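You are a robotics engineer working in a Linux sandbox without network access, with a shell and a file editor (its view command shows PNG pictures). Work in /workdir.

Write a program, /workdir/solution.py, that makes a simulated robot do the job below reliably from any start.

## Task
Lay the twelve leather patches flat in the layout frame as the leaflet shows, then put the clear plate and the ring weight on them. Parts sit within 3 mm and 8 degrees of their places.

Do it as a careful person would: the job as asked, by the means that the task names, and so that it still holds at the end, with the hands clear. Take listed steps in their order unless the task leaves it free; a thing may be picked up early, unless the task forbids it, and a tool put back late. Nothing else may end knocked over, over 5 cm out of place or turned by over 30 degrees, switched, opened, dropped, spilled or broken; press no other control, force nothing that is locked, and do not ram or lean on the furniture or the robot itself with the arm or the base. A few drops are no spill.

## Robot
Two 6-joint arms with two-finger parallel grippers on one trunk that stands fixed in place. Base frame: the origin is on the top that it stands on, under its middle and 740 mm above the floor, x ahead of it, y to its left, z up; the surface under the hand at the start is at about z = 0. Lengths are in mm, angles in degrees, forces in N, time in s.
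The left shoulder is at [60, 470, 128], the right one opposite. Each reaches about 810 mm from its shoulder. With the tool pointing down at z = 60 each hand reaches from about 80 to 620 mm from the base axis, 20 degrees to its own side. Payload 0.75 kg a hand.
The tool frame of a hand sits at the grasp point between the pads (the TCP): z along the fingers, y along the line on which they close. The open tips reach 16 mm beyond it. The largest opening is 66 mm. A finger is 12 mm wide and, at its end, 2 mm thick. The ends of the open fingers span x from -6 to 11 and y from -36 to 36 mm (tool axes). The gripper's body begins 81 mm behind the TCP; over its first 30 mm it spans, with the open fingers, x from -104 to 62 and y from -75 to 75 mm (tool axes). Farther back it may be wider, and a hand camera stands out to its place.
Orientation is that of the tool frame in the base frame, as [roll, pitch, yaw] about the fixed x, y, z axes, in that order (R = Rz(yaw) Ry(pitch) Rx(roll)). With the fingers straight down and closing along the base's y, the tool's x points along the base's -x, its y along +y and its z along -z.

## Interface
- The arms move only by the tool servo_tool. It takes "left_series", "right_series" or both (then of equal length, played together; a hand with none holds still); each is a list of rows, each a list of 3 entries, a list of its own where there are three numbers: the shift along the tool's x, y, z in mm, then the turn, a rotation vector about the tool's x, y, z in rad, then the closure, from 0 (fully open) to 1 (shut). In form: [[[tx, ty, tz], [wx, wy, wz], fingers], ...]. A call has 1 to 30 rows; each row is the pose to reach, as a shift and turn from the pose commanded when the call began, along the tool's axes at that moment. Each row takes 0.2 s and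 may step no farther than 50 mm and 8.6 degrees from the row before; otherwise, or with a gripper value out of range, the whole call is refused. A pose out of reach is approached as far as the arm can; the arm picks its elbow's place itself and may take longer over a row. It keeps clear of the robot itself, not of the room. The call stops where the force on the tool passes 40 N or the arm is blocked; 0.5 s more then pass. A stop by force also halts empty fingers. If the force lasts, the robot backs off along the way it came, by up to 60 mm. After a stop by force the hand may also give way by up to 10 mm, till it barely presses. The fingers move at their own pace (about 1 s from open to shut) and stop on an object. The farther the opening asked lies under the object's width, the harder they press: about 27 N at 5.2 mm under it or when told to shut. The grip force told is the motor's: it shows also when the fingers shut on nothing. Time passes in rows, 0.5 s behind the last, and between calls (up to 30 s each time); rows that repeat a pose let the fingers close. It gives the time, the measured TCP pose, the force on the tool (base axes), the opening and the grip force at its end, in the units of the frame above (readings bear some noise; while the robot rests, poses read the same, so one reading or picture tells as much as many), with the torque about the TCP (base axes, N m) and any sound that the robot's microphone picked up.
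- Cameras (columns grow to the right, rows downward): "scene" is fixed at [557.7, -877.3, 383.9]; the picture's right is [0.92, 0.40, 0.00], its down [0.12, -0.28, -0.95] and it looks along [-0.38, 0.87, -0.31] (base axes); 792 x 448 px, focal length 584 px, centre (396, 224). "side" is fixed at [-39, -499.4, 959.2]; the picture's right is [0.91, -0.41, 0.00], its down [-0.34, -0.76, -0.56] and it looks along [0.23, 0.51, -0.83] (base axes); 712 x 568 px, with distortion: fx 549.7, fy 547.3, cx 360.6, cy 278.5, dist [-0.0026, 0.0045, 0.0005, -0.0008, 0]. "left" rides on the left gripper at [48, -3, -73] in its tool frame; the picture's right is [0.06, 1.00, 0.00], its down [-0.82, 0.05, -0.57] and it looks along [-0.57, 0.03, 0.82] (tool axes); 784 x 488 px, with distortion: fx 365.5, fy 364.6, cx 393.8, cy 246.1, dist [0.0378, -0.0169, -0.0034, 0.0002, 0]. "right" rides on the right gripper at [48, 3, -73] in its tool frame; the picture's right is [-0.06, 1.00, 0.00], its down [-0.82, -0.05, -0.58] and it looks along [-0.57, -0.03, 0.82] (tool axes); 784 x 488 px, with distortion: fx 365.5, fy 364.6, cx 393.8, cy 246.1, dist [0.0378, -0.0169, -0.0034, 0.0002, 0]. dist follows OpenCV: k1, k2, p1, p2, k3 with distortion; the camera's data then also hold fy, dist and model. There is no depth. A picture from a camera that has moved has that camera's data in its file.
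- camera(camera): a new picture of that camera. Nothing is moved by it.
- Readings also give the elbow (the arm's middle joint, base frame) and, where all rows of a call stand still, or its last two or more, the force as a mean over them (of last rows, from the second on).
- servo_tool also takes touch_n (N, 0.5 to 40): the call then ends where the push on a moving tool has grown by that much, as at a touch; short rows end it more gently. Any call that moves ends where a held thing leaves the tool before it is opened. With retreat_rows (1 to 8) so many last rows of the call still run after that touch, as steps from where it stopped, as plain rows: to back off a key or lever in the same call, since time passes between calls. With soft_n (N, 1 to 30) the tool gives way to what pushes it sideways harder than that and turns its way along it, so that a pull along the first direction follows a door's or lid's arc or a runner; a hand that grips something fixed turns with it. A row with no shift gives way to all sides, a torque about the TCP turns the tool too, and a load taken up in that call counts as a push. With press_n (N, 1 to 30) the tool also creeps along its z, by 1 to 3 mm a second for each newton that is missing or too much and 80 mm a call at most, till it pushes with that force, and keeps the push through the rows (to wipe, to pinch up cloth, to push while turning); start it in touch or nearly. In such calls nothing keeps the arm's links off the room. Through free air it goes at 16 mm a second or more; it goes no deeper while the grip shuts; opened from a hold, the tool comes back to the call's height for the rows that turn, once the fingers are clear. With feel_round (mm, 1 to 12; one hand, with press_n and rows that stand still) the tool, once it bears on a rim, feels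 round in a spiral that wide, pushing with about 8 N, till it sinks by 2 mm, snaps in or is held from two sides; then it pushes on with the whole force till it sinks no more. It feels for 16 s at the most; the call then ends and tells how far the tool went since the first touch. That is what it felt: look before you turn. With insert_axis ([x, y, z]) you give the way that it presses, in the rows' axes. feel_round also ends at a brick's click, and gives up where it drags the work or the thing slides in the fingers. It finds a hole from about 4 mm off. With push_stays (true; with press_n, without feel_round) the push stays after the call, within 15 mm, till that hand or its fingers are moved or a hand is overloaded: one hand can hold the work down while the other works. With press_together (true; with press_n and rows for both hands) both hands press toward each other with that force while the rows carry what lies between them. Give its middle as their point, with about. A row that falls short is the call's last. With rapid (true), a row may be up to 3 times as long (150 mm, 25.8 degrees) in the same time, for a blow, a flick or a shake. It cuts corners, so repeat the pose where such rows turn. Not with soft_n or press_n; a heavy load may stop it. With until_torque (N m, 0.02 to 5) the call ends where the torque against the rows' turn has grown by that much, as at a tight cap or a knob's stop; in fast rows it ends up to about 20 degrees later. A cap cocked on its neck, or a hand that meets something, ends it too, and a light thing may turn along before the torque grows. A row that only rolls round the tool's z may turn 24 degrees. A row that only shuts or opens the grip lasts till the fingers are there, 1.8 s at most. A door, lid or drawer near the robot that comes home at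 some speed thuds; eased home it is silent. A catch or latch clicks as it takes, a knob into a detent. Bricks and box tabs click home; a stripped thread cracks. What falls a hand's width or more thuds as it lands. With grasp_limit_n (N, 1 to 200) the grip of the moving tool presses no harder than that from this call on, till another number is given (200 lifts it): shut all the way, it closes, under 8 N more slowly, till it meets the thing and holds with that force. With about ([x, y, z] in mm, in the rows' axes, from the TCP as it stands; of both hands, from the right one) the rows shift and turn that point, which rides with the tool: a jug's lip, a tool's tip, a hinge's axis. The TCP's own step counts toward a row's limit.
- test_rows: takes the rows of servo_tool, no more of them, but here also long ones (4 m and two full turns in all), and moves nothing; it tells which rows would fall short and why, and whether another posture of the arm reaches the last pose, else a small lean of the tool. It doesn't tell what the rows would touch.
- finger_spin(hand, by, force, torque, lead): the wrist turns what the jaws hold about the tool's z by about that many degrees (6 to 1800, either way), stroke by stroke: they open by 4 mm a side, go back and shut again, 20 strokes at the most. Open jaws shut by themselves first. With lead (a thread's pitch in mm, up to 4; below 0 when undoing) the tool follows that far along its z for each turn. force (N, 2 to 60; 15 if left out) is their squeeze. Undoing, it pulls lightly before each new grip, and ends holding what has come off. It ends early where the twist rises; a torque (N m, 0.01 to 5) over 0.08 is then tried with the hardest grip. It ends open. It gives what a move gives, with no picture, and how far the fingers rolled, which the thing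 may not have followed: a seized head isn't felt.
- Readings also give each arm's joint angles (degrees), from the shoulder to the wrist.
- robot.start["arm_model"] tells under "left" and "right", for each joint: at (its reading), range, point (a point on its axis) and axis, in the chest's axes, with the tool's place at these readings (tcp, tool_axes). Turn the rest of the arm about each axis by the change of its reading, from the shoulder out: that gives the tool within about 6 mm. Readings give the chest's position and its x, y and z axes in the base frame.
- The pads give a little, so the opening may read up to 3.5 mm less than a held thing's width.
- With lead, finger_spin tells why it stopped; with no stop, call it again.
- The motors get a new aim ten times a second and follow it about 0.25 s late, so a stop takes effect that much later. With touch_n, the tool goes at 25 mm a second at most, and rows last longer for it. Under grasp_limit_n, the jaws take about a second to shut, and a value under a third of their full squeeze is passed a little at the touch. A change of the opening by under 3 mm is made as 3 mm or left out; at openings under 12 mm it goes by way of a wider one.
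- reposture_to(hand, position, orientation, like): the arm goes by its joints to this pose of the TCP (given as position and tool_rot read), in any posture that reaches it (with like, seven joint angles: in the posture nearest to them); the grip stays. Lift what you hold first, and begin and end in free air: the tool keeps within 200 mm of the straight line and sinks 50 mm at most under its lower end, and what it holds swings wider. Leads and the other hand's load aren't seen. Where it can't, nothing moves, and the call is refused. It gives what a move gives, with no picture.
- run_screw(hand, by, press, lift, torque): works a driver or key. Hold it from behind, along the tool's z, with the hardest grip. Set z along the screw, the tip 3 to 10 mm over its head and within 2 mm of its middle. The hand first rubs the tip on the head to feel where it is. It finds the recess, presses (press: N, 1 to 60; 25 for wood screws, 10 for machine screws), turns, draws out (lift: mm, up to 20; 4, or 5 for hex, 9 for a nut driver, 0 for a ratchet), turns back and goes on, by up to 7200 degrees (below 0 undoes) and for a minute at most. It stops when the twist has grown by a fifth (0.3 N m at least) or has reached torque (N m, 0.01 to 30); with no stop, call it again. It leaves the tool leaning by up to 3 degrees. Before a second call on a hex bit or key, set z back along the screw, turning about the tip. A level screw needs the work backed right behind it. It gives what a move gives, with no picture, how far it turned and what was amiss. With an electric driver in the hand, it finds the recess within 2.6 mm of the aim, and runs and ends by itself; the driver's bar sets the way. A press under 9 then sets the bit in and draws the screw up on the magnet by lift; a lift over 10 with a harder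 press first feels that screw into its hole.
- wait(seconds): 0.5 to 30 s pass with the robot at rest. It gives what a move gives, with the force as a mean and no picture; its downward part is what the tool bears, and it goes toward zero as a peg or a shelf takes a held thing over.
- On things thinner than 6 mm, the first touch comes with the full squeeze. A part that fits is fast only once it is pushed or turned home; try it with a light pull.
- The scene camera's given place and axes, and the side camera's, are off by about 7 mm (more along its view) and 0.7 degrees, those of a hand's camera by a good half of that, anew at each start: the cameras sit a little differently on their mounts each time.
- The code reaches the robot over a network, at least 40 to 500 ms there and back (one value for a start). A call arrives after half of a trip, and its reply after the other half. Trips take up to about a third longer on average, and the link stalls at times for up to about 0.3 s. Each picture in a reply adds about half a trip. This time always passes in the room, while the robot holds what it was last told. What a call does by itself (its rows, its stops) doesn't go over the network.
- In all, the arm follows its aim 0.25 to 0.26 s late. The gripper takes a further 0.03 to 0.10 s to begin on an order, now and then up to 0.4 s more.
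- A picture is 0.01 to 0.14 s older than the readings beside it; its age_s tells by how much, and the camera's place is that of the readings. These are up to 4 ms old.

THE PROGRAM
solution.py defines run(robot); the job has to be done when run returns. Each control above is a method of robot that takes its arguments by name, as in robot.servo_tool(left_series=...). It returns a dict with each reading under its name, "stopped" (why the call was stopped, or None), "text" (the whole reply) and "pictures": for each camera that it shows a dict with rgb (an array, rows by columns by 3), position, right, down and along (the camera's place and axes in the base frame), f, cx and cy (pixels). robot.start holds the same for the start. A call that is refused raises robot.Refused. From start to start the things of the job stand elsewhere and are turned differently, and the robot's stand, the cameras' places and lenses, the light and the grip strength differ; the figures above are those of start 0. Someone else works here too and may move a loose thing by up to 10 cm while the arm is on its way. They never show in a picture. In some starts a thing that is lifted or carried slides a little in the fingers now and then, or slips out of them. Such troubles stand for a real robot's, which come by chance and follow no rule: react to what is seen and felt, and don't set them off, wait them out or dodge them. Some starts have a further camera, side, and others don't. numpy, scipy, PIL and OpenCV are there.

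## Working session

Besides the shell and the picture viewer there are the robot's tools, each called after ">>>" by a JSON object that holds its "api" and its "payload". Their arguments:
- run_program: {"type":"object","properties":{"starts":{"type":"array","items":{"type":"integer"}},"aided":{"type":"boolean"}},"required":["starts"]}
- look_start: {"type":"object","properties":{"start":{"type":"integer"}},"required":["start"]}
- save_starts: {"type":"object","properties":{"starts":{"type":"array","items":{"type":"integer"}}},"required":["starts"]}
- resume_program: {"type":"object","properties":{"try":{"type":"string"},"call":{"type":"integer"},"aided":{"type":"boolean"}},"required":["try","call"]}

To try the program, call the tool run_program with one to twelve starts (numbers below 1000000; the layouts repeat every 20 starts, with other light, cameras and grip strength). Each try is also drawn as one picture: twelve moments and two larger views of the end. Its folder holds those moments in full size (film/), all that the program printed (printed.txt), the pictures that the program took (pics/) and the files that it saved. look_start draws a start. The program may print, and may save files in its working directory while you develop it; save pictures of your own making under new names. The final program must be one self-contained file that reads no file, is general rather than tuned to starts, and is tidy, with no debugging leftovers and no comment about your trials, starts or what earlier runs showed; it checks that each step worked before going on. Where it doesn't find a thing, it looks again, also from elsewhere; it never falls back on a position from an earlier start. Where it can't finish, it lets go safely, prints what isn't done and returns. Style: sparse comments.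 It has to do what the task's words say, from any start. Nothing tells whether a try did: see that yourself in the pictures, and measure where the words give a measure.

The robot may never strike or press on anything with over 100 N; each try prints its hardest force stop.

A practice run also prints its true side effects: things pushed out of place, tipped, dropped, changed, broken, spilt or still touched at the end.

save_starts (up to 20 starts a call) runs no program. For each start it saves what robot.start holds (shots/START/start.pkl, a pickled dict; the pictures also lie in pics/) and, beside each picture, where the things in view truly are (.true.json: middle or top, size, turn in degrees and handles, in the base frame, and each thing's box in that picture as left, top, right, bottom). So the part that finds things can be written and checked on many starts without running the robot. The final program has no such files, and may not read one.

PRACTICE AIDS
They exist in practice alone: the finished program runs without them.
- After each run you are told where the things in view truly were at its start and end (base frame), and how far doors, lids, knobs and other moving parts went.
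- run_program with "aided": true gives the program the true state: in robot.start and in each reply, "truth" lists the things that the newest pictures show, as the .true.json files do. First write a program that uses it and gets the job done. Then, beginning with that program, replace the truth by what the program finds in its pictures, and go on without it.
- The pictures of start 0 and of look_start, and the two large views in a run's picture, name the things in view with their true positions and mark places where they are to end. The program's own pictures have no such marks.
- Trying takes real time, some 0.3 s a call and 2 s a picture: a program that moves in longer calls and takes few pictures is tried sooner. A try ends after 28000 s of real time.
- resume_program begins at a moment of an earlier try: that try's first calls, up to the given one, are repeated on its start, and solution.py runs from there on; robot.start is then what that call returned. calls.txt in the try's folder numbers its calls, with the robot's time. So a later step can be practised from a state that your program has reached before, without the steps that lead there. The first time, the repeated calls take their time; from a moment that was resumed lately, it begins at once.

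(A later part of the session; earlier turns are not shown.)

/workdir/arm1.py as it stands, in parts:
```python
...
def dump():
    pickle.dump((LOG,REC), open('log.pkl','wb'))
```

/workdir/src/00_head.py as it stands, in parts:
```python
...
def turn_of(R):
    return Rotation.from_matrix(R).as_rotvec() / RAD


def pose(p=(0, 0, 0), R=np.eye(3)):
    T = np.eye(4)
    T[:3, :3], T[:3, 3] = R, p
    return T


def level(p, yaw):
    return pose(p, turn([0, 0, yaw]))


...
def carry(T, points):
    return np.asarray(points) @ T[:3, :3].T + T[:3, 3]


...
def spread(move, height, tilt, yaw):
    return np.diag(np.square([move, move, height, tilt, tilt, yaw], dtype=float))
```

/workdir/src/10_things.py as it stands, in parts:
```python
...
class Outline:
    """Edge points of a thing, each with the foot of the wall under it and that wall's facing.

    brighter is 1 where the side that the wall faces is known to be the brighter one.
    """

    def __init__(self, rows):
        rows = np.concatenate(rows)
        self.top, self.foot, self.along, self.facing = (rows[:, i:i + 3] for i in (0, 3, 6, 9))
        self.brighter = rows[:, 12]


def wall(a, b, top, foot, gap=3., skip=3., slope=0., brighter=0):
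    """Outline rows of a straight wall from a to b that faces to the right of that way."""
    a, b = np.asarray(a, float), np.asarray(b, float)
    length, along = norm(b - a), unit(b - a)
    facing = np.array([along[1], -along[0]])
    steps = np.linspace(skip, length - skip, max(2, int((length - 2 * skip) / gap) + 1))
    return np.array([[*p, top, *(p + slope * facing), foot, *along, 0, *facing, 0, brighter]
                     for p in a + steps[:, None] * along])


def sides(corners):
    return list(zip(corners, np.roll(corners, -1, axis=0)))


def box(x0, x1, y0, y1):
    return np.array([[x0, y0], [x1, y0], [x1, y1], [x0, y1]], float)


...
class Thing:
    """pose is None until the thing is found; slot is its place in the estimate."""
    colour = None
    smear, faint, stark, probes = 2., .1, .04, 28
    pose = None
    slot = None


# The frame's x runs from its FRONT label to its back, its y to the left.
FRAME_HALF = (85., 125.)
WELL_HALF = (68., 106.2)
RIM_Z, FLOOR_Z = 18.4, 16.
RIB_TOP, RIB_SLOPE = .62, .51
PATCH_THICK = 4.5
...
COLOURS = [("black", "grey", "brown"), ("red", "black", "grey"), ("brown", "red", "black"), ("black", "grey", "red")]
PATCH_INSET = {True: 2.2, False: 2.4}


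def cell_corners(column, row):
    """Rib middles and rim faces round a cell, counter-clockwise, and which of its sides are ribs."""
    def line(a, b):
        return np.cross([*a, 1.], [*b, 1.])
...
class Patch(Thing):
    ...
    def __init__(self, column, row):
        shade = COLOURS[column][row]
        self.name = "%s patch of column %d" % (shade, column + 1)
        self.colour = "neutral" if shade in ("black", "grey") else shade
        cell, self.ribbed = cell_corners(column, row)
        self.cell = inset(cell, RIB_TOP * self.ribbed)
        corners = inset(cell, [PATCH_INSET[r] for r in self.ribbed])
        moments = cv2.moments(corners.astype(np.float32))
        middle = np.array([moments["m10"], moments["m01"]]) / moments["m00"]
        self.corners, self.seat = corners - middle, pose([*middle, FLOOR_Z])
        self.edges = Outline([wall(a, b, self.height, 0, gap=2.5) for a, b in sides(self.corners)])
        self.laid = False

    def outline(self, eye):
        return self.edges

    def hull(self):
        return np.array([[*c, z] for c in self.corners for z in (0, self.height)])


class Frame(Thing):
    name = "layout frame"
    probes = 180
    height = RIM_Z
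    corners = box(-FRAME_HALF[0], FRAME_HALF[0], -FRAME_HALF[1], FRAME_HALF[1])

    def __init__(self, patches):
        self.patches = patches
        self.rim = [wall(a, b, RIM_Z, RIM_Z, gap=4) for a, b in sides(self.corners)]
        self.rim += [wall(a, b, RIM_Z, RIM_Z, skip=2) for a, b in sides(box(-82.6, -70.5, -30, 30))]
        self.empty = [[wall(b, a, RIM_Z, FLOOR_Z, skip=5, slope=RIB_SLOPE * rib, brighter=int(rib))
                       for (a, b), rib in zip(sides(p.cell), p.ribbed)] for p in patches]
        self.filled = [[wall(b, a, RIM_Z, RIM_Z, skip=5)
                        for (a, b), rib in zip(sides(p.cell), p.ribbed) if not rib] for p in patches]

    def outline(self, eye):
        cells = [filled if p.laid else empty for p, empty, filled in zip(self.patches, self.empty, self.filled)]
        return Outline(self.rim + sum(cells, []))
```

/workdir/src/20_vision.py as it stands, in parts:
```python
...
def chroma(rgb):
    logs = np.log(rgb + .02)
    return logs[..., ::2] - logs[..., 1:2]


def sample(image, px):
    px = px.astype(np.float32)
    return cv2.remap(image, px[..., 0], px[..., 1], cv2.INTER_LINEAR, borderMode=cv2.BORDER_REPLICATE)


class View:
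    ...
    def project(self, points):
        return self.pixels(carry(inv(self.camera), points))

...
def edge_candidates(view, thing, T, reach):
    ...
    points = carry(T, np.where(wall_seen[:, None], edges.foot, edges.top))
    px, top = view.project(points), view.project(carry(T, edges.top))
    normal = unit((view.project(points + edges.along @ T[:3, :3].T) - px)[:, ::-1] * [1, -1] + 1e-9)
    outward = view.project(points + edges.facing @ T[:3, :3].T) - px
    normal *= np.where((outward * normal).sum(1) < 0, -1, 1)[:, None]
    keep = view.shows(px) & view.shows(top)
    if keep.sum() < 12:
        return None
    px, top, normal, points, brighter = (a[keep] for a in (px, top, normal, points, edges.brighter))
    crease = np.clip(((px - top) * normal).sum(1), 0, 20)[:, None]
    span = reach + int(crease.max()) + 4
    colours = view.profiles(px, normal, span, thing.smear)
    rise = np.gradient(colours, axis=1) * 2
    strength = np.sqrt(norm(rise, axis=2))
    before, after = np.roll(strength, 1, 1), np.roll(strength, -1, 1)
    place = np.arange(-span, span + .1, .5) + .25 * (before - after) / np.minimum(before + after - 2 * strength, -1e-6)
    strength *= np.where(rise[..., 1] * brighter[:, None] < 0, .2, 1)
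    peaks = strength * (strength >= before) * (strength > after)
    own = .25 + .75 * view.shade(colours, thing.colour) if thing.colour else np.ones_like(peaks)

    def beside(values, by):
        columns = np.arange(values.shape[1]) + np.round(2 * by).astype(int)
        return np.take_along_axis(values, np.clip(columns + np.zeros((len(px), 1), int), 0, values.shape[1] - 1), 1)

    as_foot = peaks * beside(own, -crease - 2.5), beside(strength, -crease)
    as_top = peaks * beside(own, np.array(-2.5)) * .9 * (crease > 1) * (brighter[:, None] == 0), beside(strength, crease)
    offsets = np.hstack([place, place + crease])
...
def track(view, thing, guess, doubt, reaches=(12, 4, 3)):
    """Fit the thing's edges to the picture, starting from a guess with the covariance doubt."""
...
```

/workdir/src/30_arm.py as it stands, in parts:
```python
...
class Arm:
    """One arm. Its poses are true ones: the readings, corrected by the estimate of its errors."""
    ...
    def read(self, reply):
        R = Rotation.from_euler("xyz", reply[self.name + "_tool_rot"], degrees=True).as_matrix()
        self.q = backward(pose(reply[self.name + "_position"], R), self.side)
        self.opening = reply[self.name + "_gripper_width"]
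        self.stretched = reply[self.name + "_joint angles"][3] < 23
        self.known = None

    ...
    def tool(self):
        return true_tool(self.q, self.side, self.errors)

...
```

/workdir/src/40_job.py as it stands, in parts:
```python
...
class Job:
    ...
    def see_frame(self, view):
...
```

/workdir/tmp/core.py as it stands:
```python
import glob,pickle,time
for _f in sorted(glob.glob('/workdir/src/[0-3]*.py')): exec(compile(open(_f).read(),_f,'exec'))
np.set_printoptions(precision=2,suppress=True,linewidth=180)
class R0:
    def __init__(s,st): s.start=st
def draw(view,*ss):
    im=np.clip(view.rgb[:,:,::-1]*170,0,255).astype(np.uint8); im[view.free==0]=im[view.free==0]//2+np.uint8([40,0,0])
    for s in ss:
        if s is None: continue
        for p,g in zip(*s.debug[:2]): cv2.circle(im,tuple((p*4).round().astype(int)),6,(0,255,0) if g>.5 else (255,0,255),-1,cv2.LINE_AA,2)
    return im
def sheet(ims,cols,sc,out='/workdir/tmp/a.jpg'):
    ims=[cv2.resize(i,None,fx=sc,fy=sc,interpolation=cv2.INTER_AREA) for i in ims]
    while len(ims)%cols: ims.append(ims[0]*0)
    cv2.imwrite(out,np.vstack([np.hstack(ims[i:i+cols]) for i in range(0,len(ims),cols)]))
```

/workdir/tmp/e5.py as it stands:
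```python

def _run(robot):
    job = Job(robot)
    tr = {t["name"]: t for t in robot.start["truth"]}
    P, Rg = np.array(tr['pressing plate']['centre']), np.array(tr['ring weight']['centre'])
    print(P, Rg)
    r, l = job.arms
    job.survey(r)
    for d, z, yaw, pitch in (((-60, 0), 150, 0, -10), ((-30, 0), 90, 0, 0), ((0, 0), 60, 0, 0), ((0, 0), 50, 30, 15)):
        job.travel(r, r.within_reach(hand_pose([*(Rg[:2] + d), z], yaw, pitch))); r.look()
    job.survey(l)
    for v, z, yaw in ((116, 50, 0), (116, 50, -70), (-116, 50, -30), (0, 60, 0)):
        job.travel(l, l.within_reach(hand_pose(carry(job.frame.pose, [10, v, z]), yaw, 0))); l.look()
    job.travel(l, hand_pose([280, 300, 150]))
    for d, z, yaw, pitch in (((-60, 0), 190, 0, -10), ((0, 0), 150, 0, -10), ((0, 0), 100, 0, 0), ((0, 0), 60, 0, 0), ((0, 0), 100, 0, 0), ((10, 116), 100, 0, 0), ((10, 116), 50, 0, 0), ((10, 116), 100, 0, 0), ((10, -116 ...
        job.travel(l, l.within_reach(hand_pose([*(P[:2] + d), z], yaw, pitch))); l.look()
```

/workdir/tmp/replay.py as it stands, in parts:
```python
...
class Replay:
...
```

View /workdir/tmp/a.jpg

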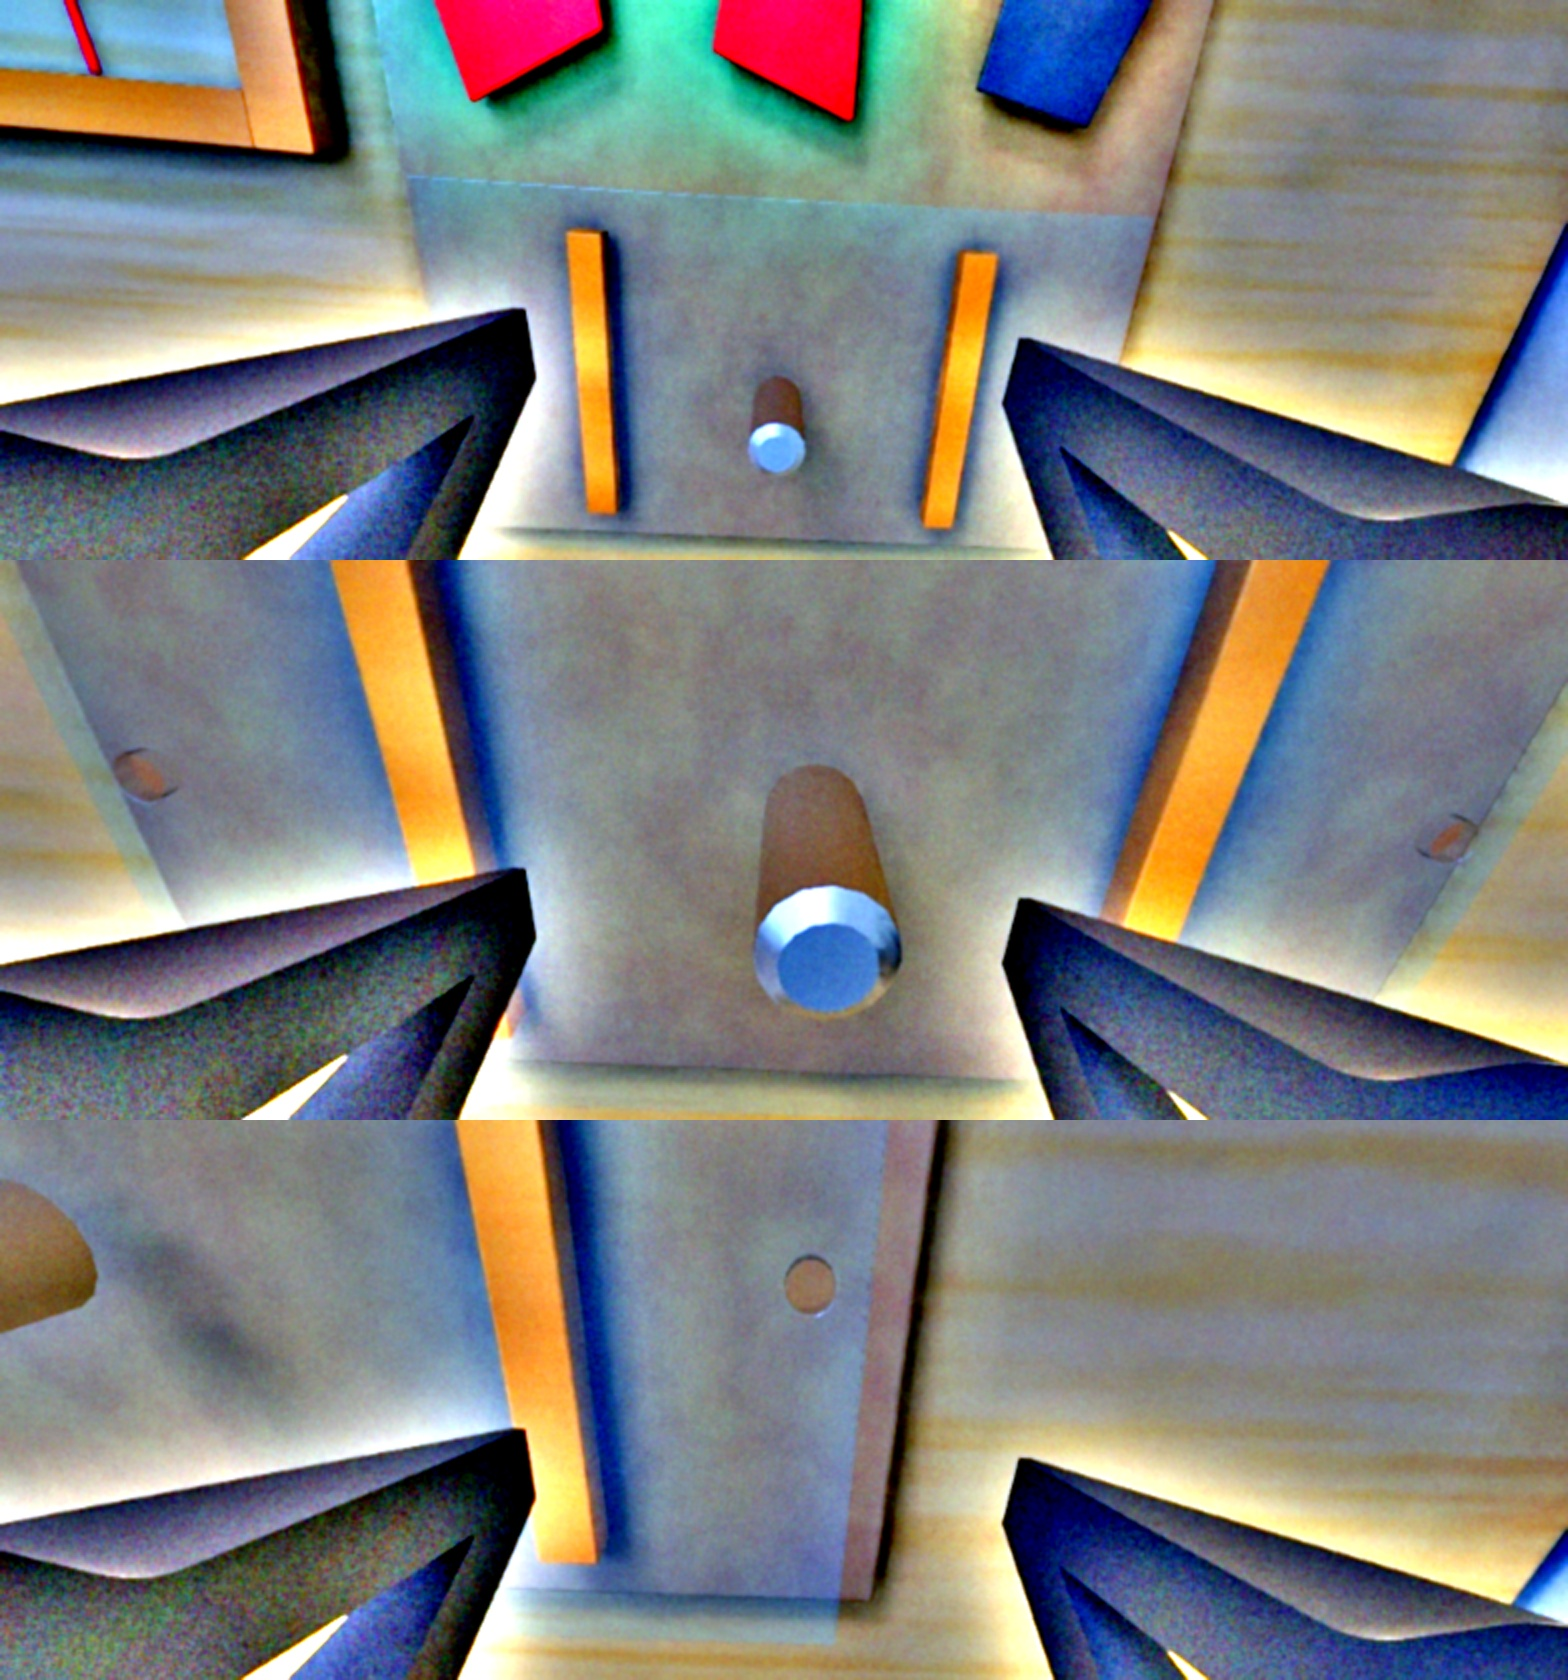

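```bash
cd /workdir && cat > tmp/t8.py <<'E'
exec(open('/workdir/tmp/core.py').read()); exec(open('/workdir/tmp/replay.py').read()); exec(open('/workdir/src/40_job.py').read())
exec(open('/workdir/tmp/e5.py').read())
R=Replay(13); rec=[]
J=[]
_i=Job.__init__
def init(s,r): _i(s,r); J.append(s)
Job.__init__=init
_l=Arm.look
def look(s):
    v=_l(s); rec.append((os.path.basename(R.file[R.n]),s.name,s.q.copy(),v))
    if J[0].frame.pose is not None and len(rec) in (15,16,17,18): J[0].see_frame(v)
    return v
Arm.look=look
_run(R)
job=J[0]; out={}
for name,side,q,v in rec:
    a=v.arm; a.q=q; a.known=None
    out[name[:3]]=dict(cam=a.camera.copy(),tool=a.tool.copy(),rgb=v.rgb,free=v.free,focal=v.focal,centre=v.centre,dist=v.dist,wood=a.wood,mount=a.mount)
print(job.frame.pose)
pickle.dump((out,job.frame.pose),open('tmp/v13.pkl','wb'))
E
python3 tmp/t8.py && cat > tmp/fv.py <<'E'
class FV(View):
    def __init__(s,d):
        s.__dict__.update({k:v for k,v in d.items() if k not in('cam','wood')}); s.cam=d['cam']
        class A: wood=d['wood']; tool=d['tool']
        s.arm=A
    camera=property(lambda s:s.cam)
def ortho(v,c,z,half,res=.25,T=np.eye(4)):
    ax=np.arange(-half[0],half[0],res); ay=np.arange(-half[1],half[1],res)
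    g=np.stack(np.meshgrid(ax+c[0],ay+c[1],[z],indexing='ij'),-1)[:,:,0]
    return cv2.remap(v.rgb,*np.moveaxis(v.project(carry(T,g)).astype(np.float32),-1,0),cv2.INTER_CUBIC)
E
cat > tmp/t9.py <<'E'
exec(open('/workdir/tmp/core.py').read()); exec(open('/workdir/tmp/fv.py').read())
D,F=pickle.load(open('tmp/v13.pkl','rb')); V={k:FV(d) for k,d in D.items()}
v=V['064']; ch=chroma(v.rgb); L=np.log(v.rgb[...,1]+.02)
for nm,(x0,x1,y0,y1) in dict(plate_board=(360,400,30,60),hole=(400,410,76,88),board=(448,458,30,60),wood=(520,640,30,100),plate_wood=(300,400,247,257),wood2=(300,400,265,280)).items():
    c=ch[y0:y1,x0:x1].reshape(-1,2); print(nm,c.mean(0).round(3).tolist(),c.std(0).round(3).tolist(),L[y0:y1,x0:x1].mean().round(3),np.corrcoef(c.T)[0,1].round(2))
ims=[]
for k in ('050','057','064'):
    ch=chroma(V[k].rgb)[:280]
    row=[]
    for w in ((-1,0),(-1,.3)):
        t=ch@np.float32(w); t=t-np.median(t[:150]); row.append(np.clip(128+t*1500,0,255).astype(np.uint8))
    ims.append(np.hstack(row))
cv2.imwrite('tmp/a.jpg',np.vstack(ims))
E
python3 tmp/t9.py
```

```text
[447. 352.  51.] [ 478. -227.   25.]
[[  1.     0.02   0.   283.4 ]
 [ -0.02   1.     0.    75.38]
 [ -0.    -0.     1.    -0.05]
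 [  0.     0.     0.     1.  ]]
plate_board [0.08399999886751175, -0.17599999904632568] [0.007000000216066837, 0.006000000052154064] -0.22 0.62
hole [0.12099999934434891, -0.2160000056028366] [0.004999999888241291, 0.006000000052154064] -0.248 0.34
board [0.12300000339746475, -0.22200000286102295] [0.004999999888241291, 0.006000000052154064] -0.222 0.58
wood [0.11100000143051147, -0.2750000059604645] [0.007000000216066837, 0.017999999225139618] 0.05 -0.71
plate_wood [0.07400000095367432, -0.22300000488758087] [0.006000000052154064, 0.00800000037997961] -0.103 0.07
wood2 [0.11699999868869781, -0.28700000047683716] [0.00800000037997961, 0.010999999940395355] -0.061 -0.65
```

View /workdir/tmp/a.jpg

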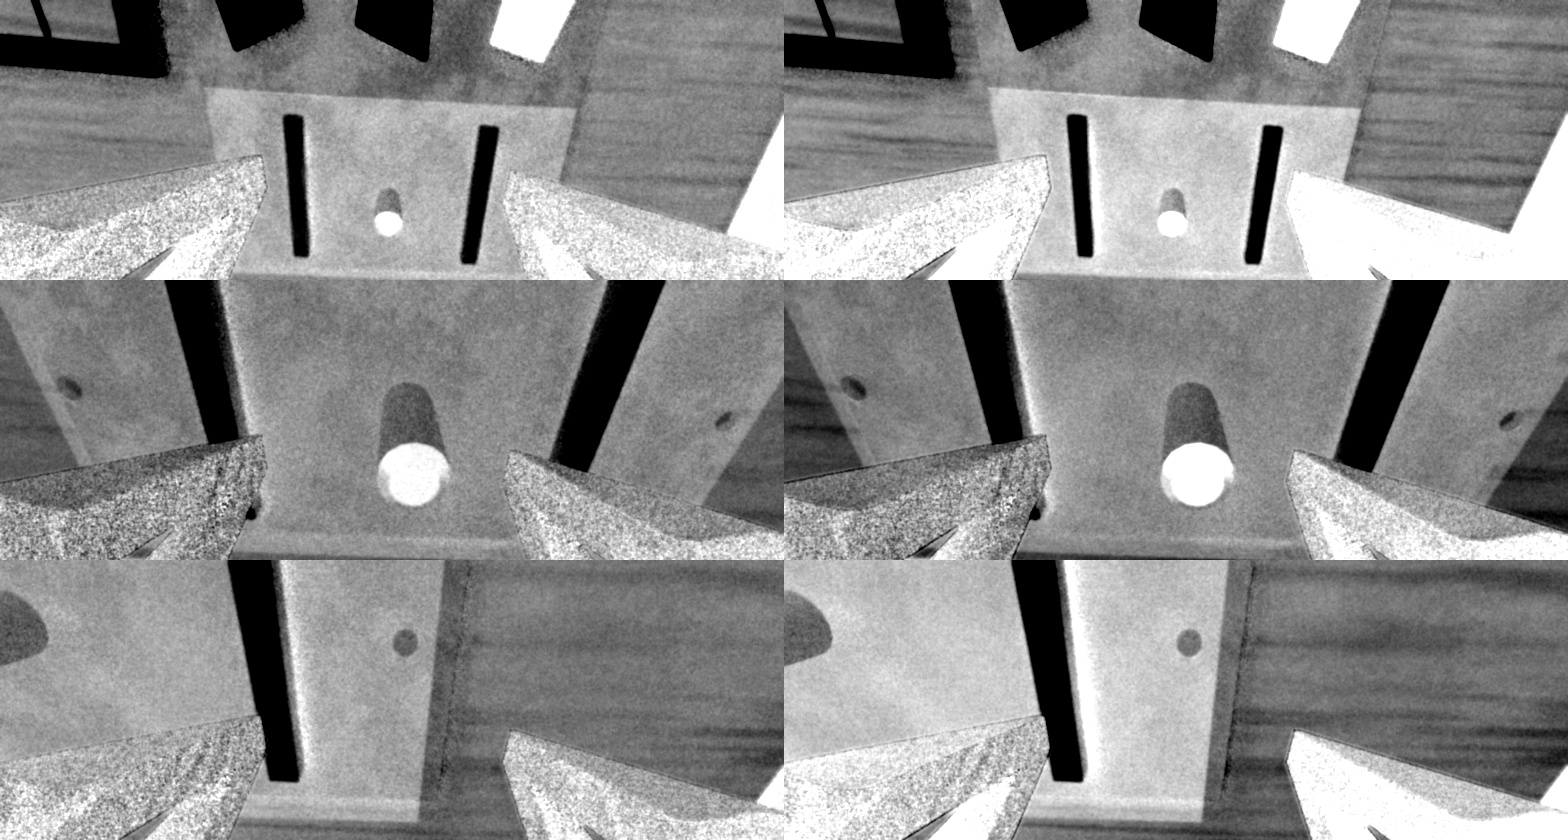

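```bash
cd /workdir && python3 - <<'E'
s=open('src/10_things.py').read()
s=s.replace('''    brighter is 1 where the side that the wall faces is known to be the brighter one.
    """
''','''    brighter is 1 or -1 where the side that the wall faces is known to be the brighter or darker one.
    clear marks edges of clear plastic, which show by their tint alone.
    """
''')
s=s.replace("        self.brighter = rows[:, 12]\n","        self.brighter, self.clear = rows[:, 12], rows[:, 13] > 0\n")
s=s.replace("slope=0., brighter=0):","slope=0., brighter=0, clear=False):")
s=s.replace("*facing, 0, brighter]\n                     for p in a + steps[:, None] * along])\n","""*facing, 0, brighter, clear]
                     for p in a + steps[:, None] * along])


def circle(radius, count, centre=(0, 0)):
    angles = np.arange(count) * 2 * np.pi / count
    return centre + radius * np.c_[np.cos(angles), np.sin(angles)]


def hoop(radius, top, foot, count, centre=(0, 0), outward=1, brighter=0, clear=False):
    \"\"\"Outline rows of a round wall.\"\"\"
    return np.array([[*p, top, *p, foot, -y, x, 0, x, y, 0, brighter, clear]
                     for p, (x, y) in zip(circle(radius, count, centre), circle(outward, count))])
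""")
s=s.rstrip('\n')
i=s.index('class Frame(Thing)')
s=s+'''


class Plate(Thing):
    """Its origin is the middle of its underside, its y runs through the two holes."""
    name = "clear plate"
    height, smear, faint, stark, probes = PLATE_THICK, 4., .13, .02, 120
    corners = box(-70, 70, -125, 125)
    seat = pose([0, 0, FLOOR_Z + PATCH_THICK])

    def __init__(self):
        rows = [wall(a, b, self.height, 0, gap=5, brighter=-1, clear=True) for a, b in sides(self.corners)]
        rows += [hoop(HOLE_RADIUS, self.height, 0, 12, (0, y), -1, -1, True) for y in (-PIN_Y, PIN_Y)]
        rows += [hoop(radius, z, z, 20) for radius, z in POST_HEAD]
        self.edges = Outline(rows)

    def hull(self):
        return np.array([[*p, z] for p in circle(POST_HEAD[0][0], 12) for z in (self.height, POST_HEAD[1][1])])


class Ring(Thing):
    name = "ring weight"
    colour, height = "blue", RING_HEIGHT
    corners = circle(RING_RADIUS, 16)

    def outline(self, eye):
        low, high = (hoop(RING_RADIUS, z, z, 48) for z in (RING_BEVEL, self.height - RING_BEVEL))
        near = ((eye - low[:, :3]) * low[:, 9:12]).sum(1) > 0
        return Outline([low[near], high[~near], hoop(BORE_RADIUS, self.height, self.height, 20, outward=-1)])

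    def hull(self):
        return np.array([[*c, z] for c in self.corners for z in (0, self.height)])


'''
s=s.replace('''PATCH_INSET = {True: 2.2, False: 2.4}
''','''PATCH_INSET = {True: 2.2, False: 2.4}
PIN_Y, PIN_TOP = 116., 37.
PLATE_THICK, HOLE_RADIUS, BAR_Z = 5., 4.2, 21.
POST_HEAD = [(7.5, 56.), (5., 60.)]
RING_RADIUS, BORE_RADIUS, RING_HEIGHT, RING_BEVEL = 27., 10., 32., 2.
''')
s=s.replace('''    pose = None
    slot = None
''','''    pose = None
    slot = None

    def outline(self, eye):
        return self.edges

    def hull(self):
        return np.array([[*c, z] for c in self.corners for z in (0, self.height)])
''')
s=s.replace('''        self.laid = False

    def outline(self, eye):
        return self.edges

    def hull(self):
        return np.array([[*c, z] for c in self.corners for z in (0, self.height)])
''','''        self.laid = False
''')
s=s.replace('''outward=-1)])

    def hull(self):
        return np.array([[*c, z] for c in self.corners for z in (0, self.height)])
''','''outward=-1)])
''')
open('src/10_things.py','w').write(s)
s=open('src/20_vision.py').read()
s=s.replace('''def sample(image, px):''','''def tint(rgb):
    """A grey picture in which the clear plate is a little brighter than what lies behind it."""
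    return chroma(rgb) @ np.float32([[-2.3] * 3, [.35] * 3])


def sample(image, px):''')
s=s.replace('''    px, top, normal, points, brighter = (a[keep] for a in (px, top, normal, points, edges.brighter))
''','''    px, top, normal, points, brighter, clear = (a[keep] for a in (px, top, normal, points, edges.brighter, edges.clear))
''')
s=s.replace('''    rise = np.gradient(colours, axis=1) * 2
''','''    rise = np.gradient(np.where(clear[:, None, None], tint(colours), colours), axis=1) * 2
''')
s=s.replace('''    peaks = strength * (strength >= before) * (strength > after)
''','''    peaks = np.minimum(strength, np.where(clear, .27, 9)[:, None]) * (strength >= before) * (strength > after)
''')
open('src/20_vision.py','w').write(s)
E
cat > tmp/t10.py <<'E'
exec(open('/workdir/tmp/core.py').read()); exec(open('/workdir/tmp/fv.py').read())
D,F=pickle.load(open('tmp/v13.pkl','rb')); V={k:FV(d) for k,d in D.items()}
ims=[]
P=Plate(); T=level([447,354,21],0)
for k in ('050','053','055','057','064','071'):
    s=track(V[k],P,T,spread(4,3,1,2),(16,8,4,3))
    print(k,s.pose[:3,3],turn_of(s.pose[:3,:3]),round(s.agree,2),round(s.share,2),np.sqrt(np.diag(inv(s.info+np.eye(6)*1e-4))))
    loc=carry(inv(s.pose),s.debug[4]); res=s.debug[2]; cl=s.debug[3]
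    for nm,m in dict(short=abs(loc[:,1])>124,long=abs(loc[:,0])>69,hole=(abs(abs(loc[:,1])-116)<5)&(abs(loc[:,0])<5),p0=abs(loc[:,2]-POST_HEAD[0][1])<.1,p1=abs(loc[:,2]-60)<.1).items():
        if m.any(): print('    ',nm,m.sum(),np.median(res[m]).round(2),np.median(abs(res[m])).round(2),'clar',np.median(cl[m]).round(2))
    ims.append(draw(V[k],s)[:300])
    if k=='050': T=s.pose
Rg=Ring(); T=level([478,-227,9],0)
for k in ('016','018','020','023'):
    s=track(V[k],Rg,T,spread(4,3,.5,2),(16,8,4,3))
    print(k,s.pose[:3,3],turn_of(s.pose[:3,:3]),round(s.agree,2),round(s.share,2))
    loc=carry(inv(s.pose),s.debug[4]); res=s.debug[2]; cl=s.debug[3]; r=norm(loc[:,:2],axis=1)
    for nm,m in dict(low=loc[:,2]<10,high=(loc[:,2]>10)&(r>20),bore=r<20).items():
        if m.any(): print('    ',nm,m.sum(),np.median(res[m]).round(2),np.median(abs(res[m])).round(2),'clar',np.median(cl[m]).round(2))
    ims.append(draw(V[k],s)[:300]); T=s.pose
sheet(ims,2,1)
E
python3 tmp/t10.py
```

```text
050 [442.45 356.61  19.68] [-0.43  0.42  0.47] 0.83 0.71 [0.1  0.17 0.29 0.16 0.19 0.08]
     short 17 0.14 0.14 clar 0.24
     long 97 -0.06 0.21 clar 0.24
053 [442.21 356.66  19.88] [-0.16 -0.27  0.28] 0.67 0.61 [0.12 0.14 0.24 0.13 0.15 0.1 ]
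     short 34 -0.03 0.35 clar 0.23
     long 33 -0.0 0.19 clar 0.27
     hole 24 -0.15 0.55 clar 0.2
     p0 20 0.23 1.06 clar 0.37
     p1 20 -0.57 0.76 clar 0.23
055 [442.85 356.67  20.57] [-0.56  0.02  0.45] 0.65 0.56 [0.11 0.11 0.12 0.08 0.14 0.09]
     short 29 0.03 0.22 clar 0.22
     long 27 0.03 0.25 clar 0.23
     hole 24 0.34 0.67 clar 0.2
     p0 20 0.74 1.39 clar 0.21
     p1 20 -0.05 0.34 clar 0.14
057 [442.54 356.84  20.38] [-0.44 -0.09  0.32] 0.63 0.5 [0.11 0.09 0.1  0.05 0.1  0.09]
     short 17 0.12 0.16 clar 0.21
     long 26 -0.01 0.26 clar 0.25
     hole 24 0.16 0.65 clar 0.19
     p0 20 0.3 0.83 clar 0.21
     p1 20 -0.26 0.89 clar 0.14
064 [444.01 356.11  20.06] [-0.29  0.51  0.56] 0.86 0.2 [0.55 0.29 2.64 0.6  1.79 0.25]
     short 18 0.11 0.22 clar 0.26
     long 14 -0.05 0.14 clar 0.22
     hole 12 -0.28 1.01 clar 0.24
071 [443.34 356.69  19.88] [-0.44  0.58  0.35] 0.83 0.19 [1.09 0.11 4.   0.74 2.05 0.19]
     short 18 0.04 0.11 clar 0.26
     long 12 0.01 0.12 clar 0.27
     hole 12 -0.21 1.27 clar 0.24
016 [ 482.48 -224.94    6.98] [ 0.06  0.07 -0.  ] 0.86 1.0
     low 19 -0.03 0.09 clar 0.14
     high 29 -0.02 0.06 clar 0.34
     bore 20 0.14 0.14 clar 0.46
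018 [ 482.1  -225.06    8.  ] [0.1  0.17 0.  ] 0.87 1.0
     low 19 -0.01 0.1 clar 0.15
     high 29 -0.05 0.08 clar 0.36
     bore 20 -0.04 0.05 clar 0.47
020 [ 481.5  -225.14    8.52] [ 0.13  0.15 -0.  ] 0.78 1.0
     low 15 -0.41 0.41 clar 0.07
     high 33 -0.04 0.09 clar 0.38
     bore 20 -0.22 0.22 clar 0.46
023 [ 482.09 -224.93    9.9 ] [ 0.11  0.   -0.  ] 0.82 1.0
     low 19 -0.0 0.17 clar 0.3
     high 29 -0.18 0.28 clar 0.44
     bore 20 -0.16 0.16 clar 0.43
```

View /workdir/tmp/a.jpg

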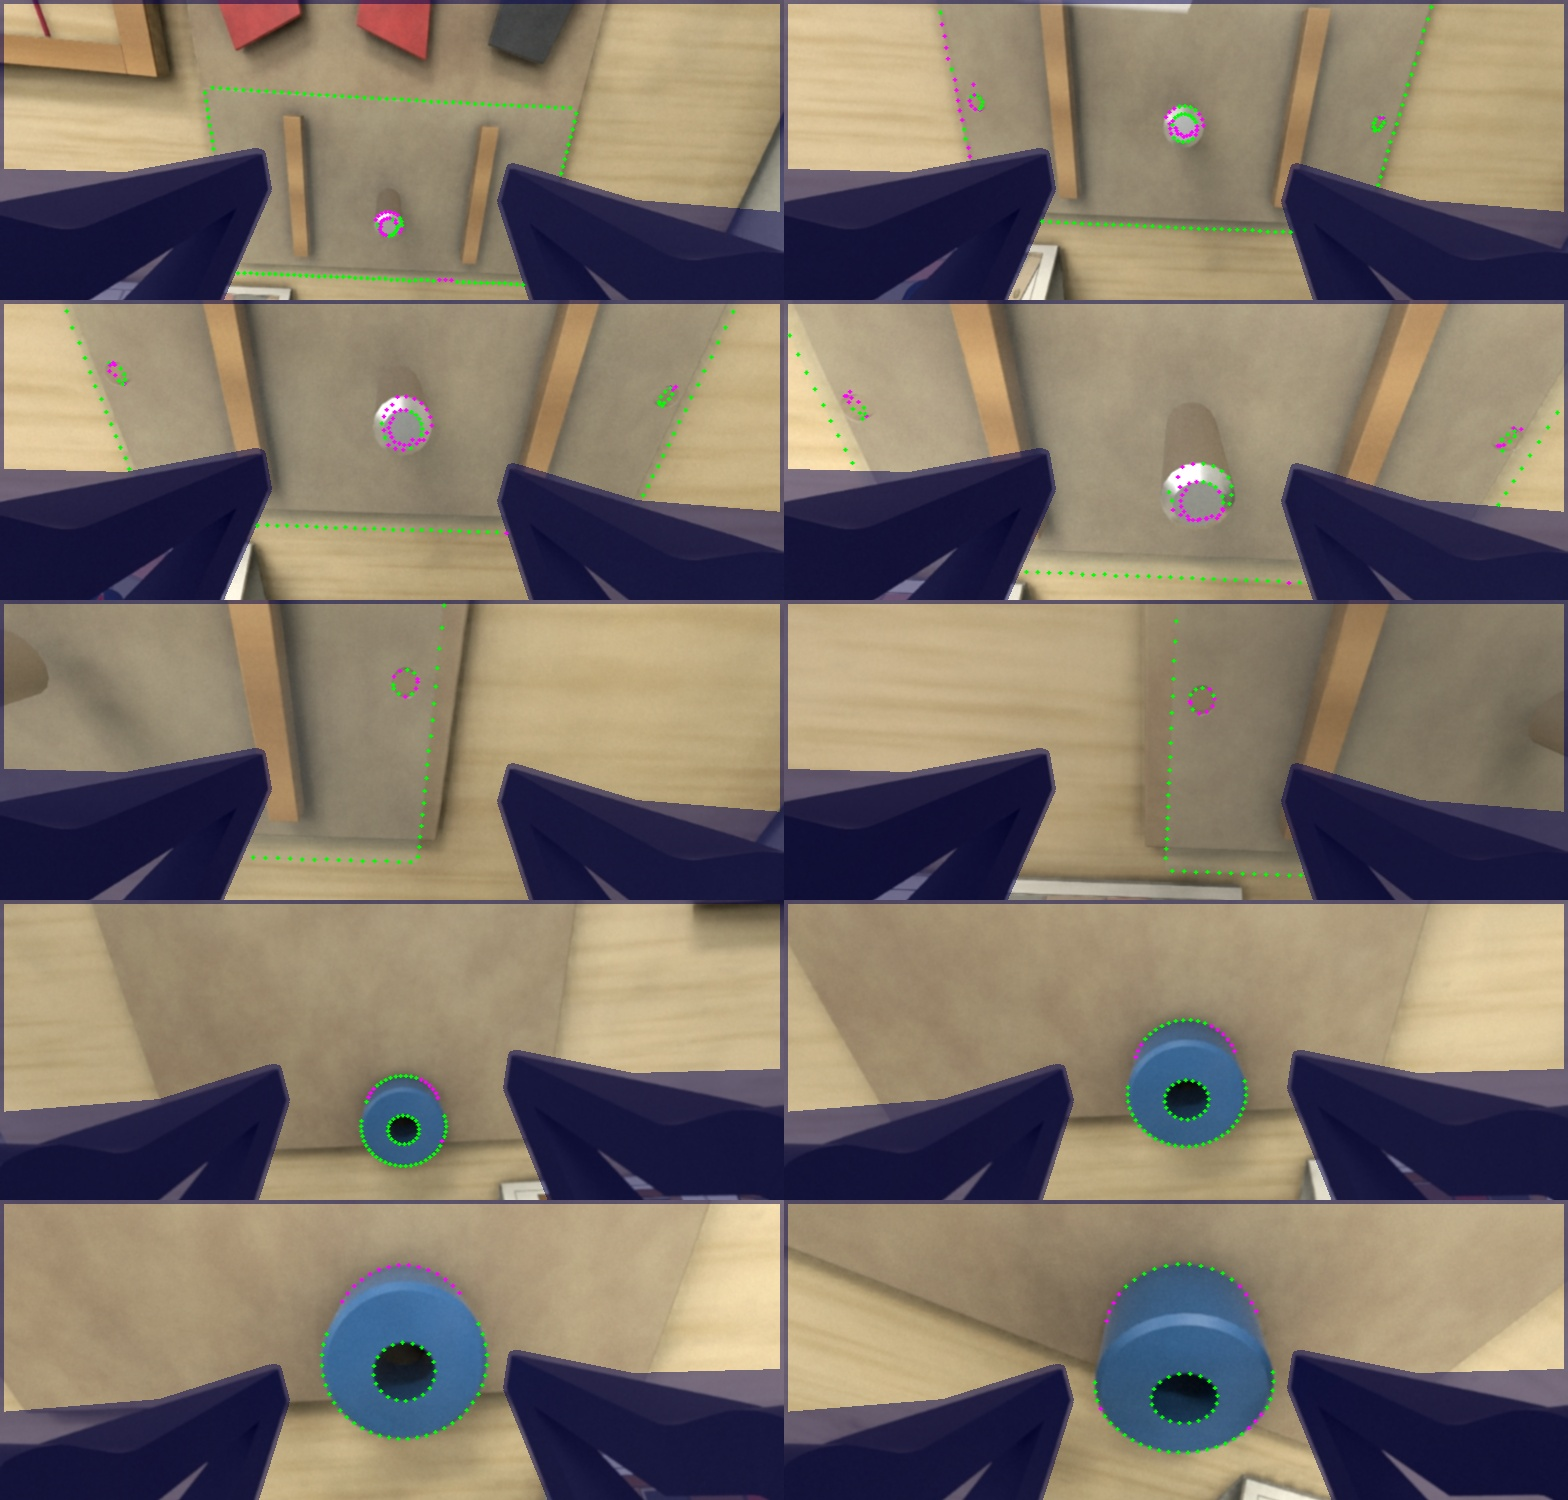

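```bash
cd /workdir && cat > tmp/t11.py <<'E'
exec(open('/workdir/tmp/core.py').read()); exec(open('/workdir/tmp/fv.py').read())
D,F=pickle.load(open('tmp/v13.pkl','rb')); V={k:FV(d) for k,d in D.items()}
T0=level([442.5,356.7,20.3],.4)
keys=('050','053','055','057','059','062','064','068','071','073')
def cost(p,show=False):
    global HOLE_RADIUS,PIN_Y,POST_HEAD
    HOLE_RADIUS,PIN_Y,Plate.height=p[:3]; POST_HEAD=[(p[3],p[4]),(p[5],60.)]
    P=Plate(); c=0
    for k in keys:
        s=track(V[k],P,T0,spread(1,1,.4,.5),(6,3))
        c+=np.log1p((np.minimum(abs(s.debug[2]),2)/.5)**2).sum()
        if show: print(k,s.pose[:3,3],turn_of(s.pose[:3,:3]),round(s.agree,2))
    return c
p=np.array([4.2,116,5,7.5,56,5.]); best=cost(p)
for st in (.5,.5,.25,.25,.12):
    for i in range(6):
        for sg in (1,-1):
            while 1:
                q=p.copy(); q[i]+=sg*st*(2 if i in(2,4) else 1); c=cost(q)
                if c<best: p,best=q,c
                else: break
    print(p,best)
cost(p,True)
ims=[]
for k,v in (('039',116),('042',116),('044',-116),('047',116),('047',-116),('032',116)):
    row=[]
    for z in (18.4,33,37):
        im=np.clip(ortho(V[k],(0,v),z,(10,10),.08,F)[:,:,::-1]*200,0,255).astype(np.uint8).copy()
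        for r in ((3,) if z<37 else (1.5,)): cv2.circle(im,(125,125),int(r/.08),(0,255,0),1)
        row.append(im)
    ims.append(np.vstack(row))
sheet(ims,6,1)
E
python3 tmp/t11.py
```

```text
[  4.2 115.5   5.    9.   57.    6. ] 434.4335698497673
[  3.7 115.5   5.    9.   57.    6. ] 398.3266700251771
[  3.95 115.75   5.5    9.    57.     6.  ] 380.8947362130785
[  3.95 115.75   5.5    9.    57.     6.  ] 380.8947362130785
[  3.95 115.75   5.5    9.    57.     5.88] 358.24148682960544
050 [442.48 356.24  19.27] [-0.05  0.43  0.52] 0.93
053 [442.62 356.57  19.36] [-0.07  0.5   0.33] 0.82
055 [443.11 356.19  20.09] [-0.23  0.4   0.43] 0.91
057 [443.06 356.38  19.91] [-0.21  0.43  0.35] 0.87
059 [443.1  356.27  19.86] [-0.22  0.4   0.5 ] 0.92
062 [443.08 355.66  20.24] [-0.1   0.52  0.57] 0.89
064 [443.26 356.08  19.83] [-0.19  0.14  0.46] 0.88
068 [442.69 356.91  20.43] [0.   0.39 0.43] 0.89
071 [442.81 356.66  20.09] [-0.01  0.08  0.39] 0.91
073 [442.68 357.08  19.88] [-0.02  0.01  0.63] 0.86
```

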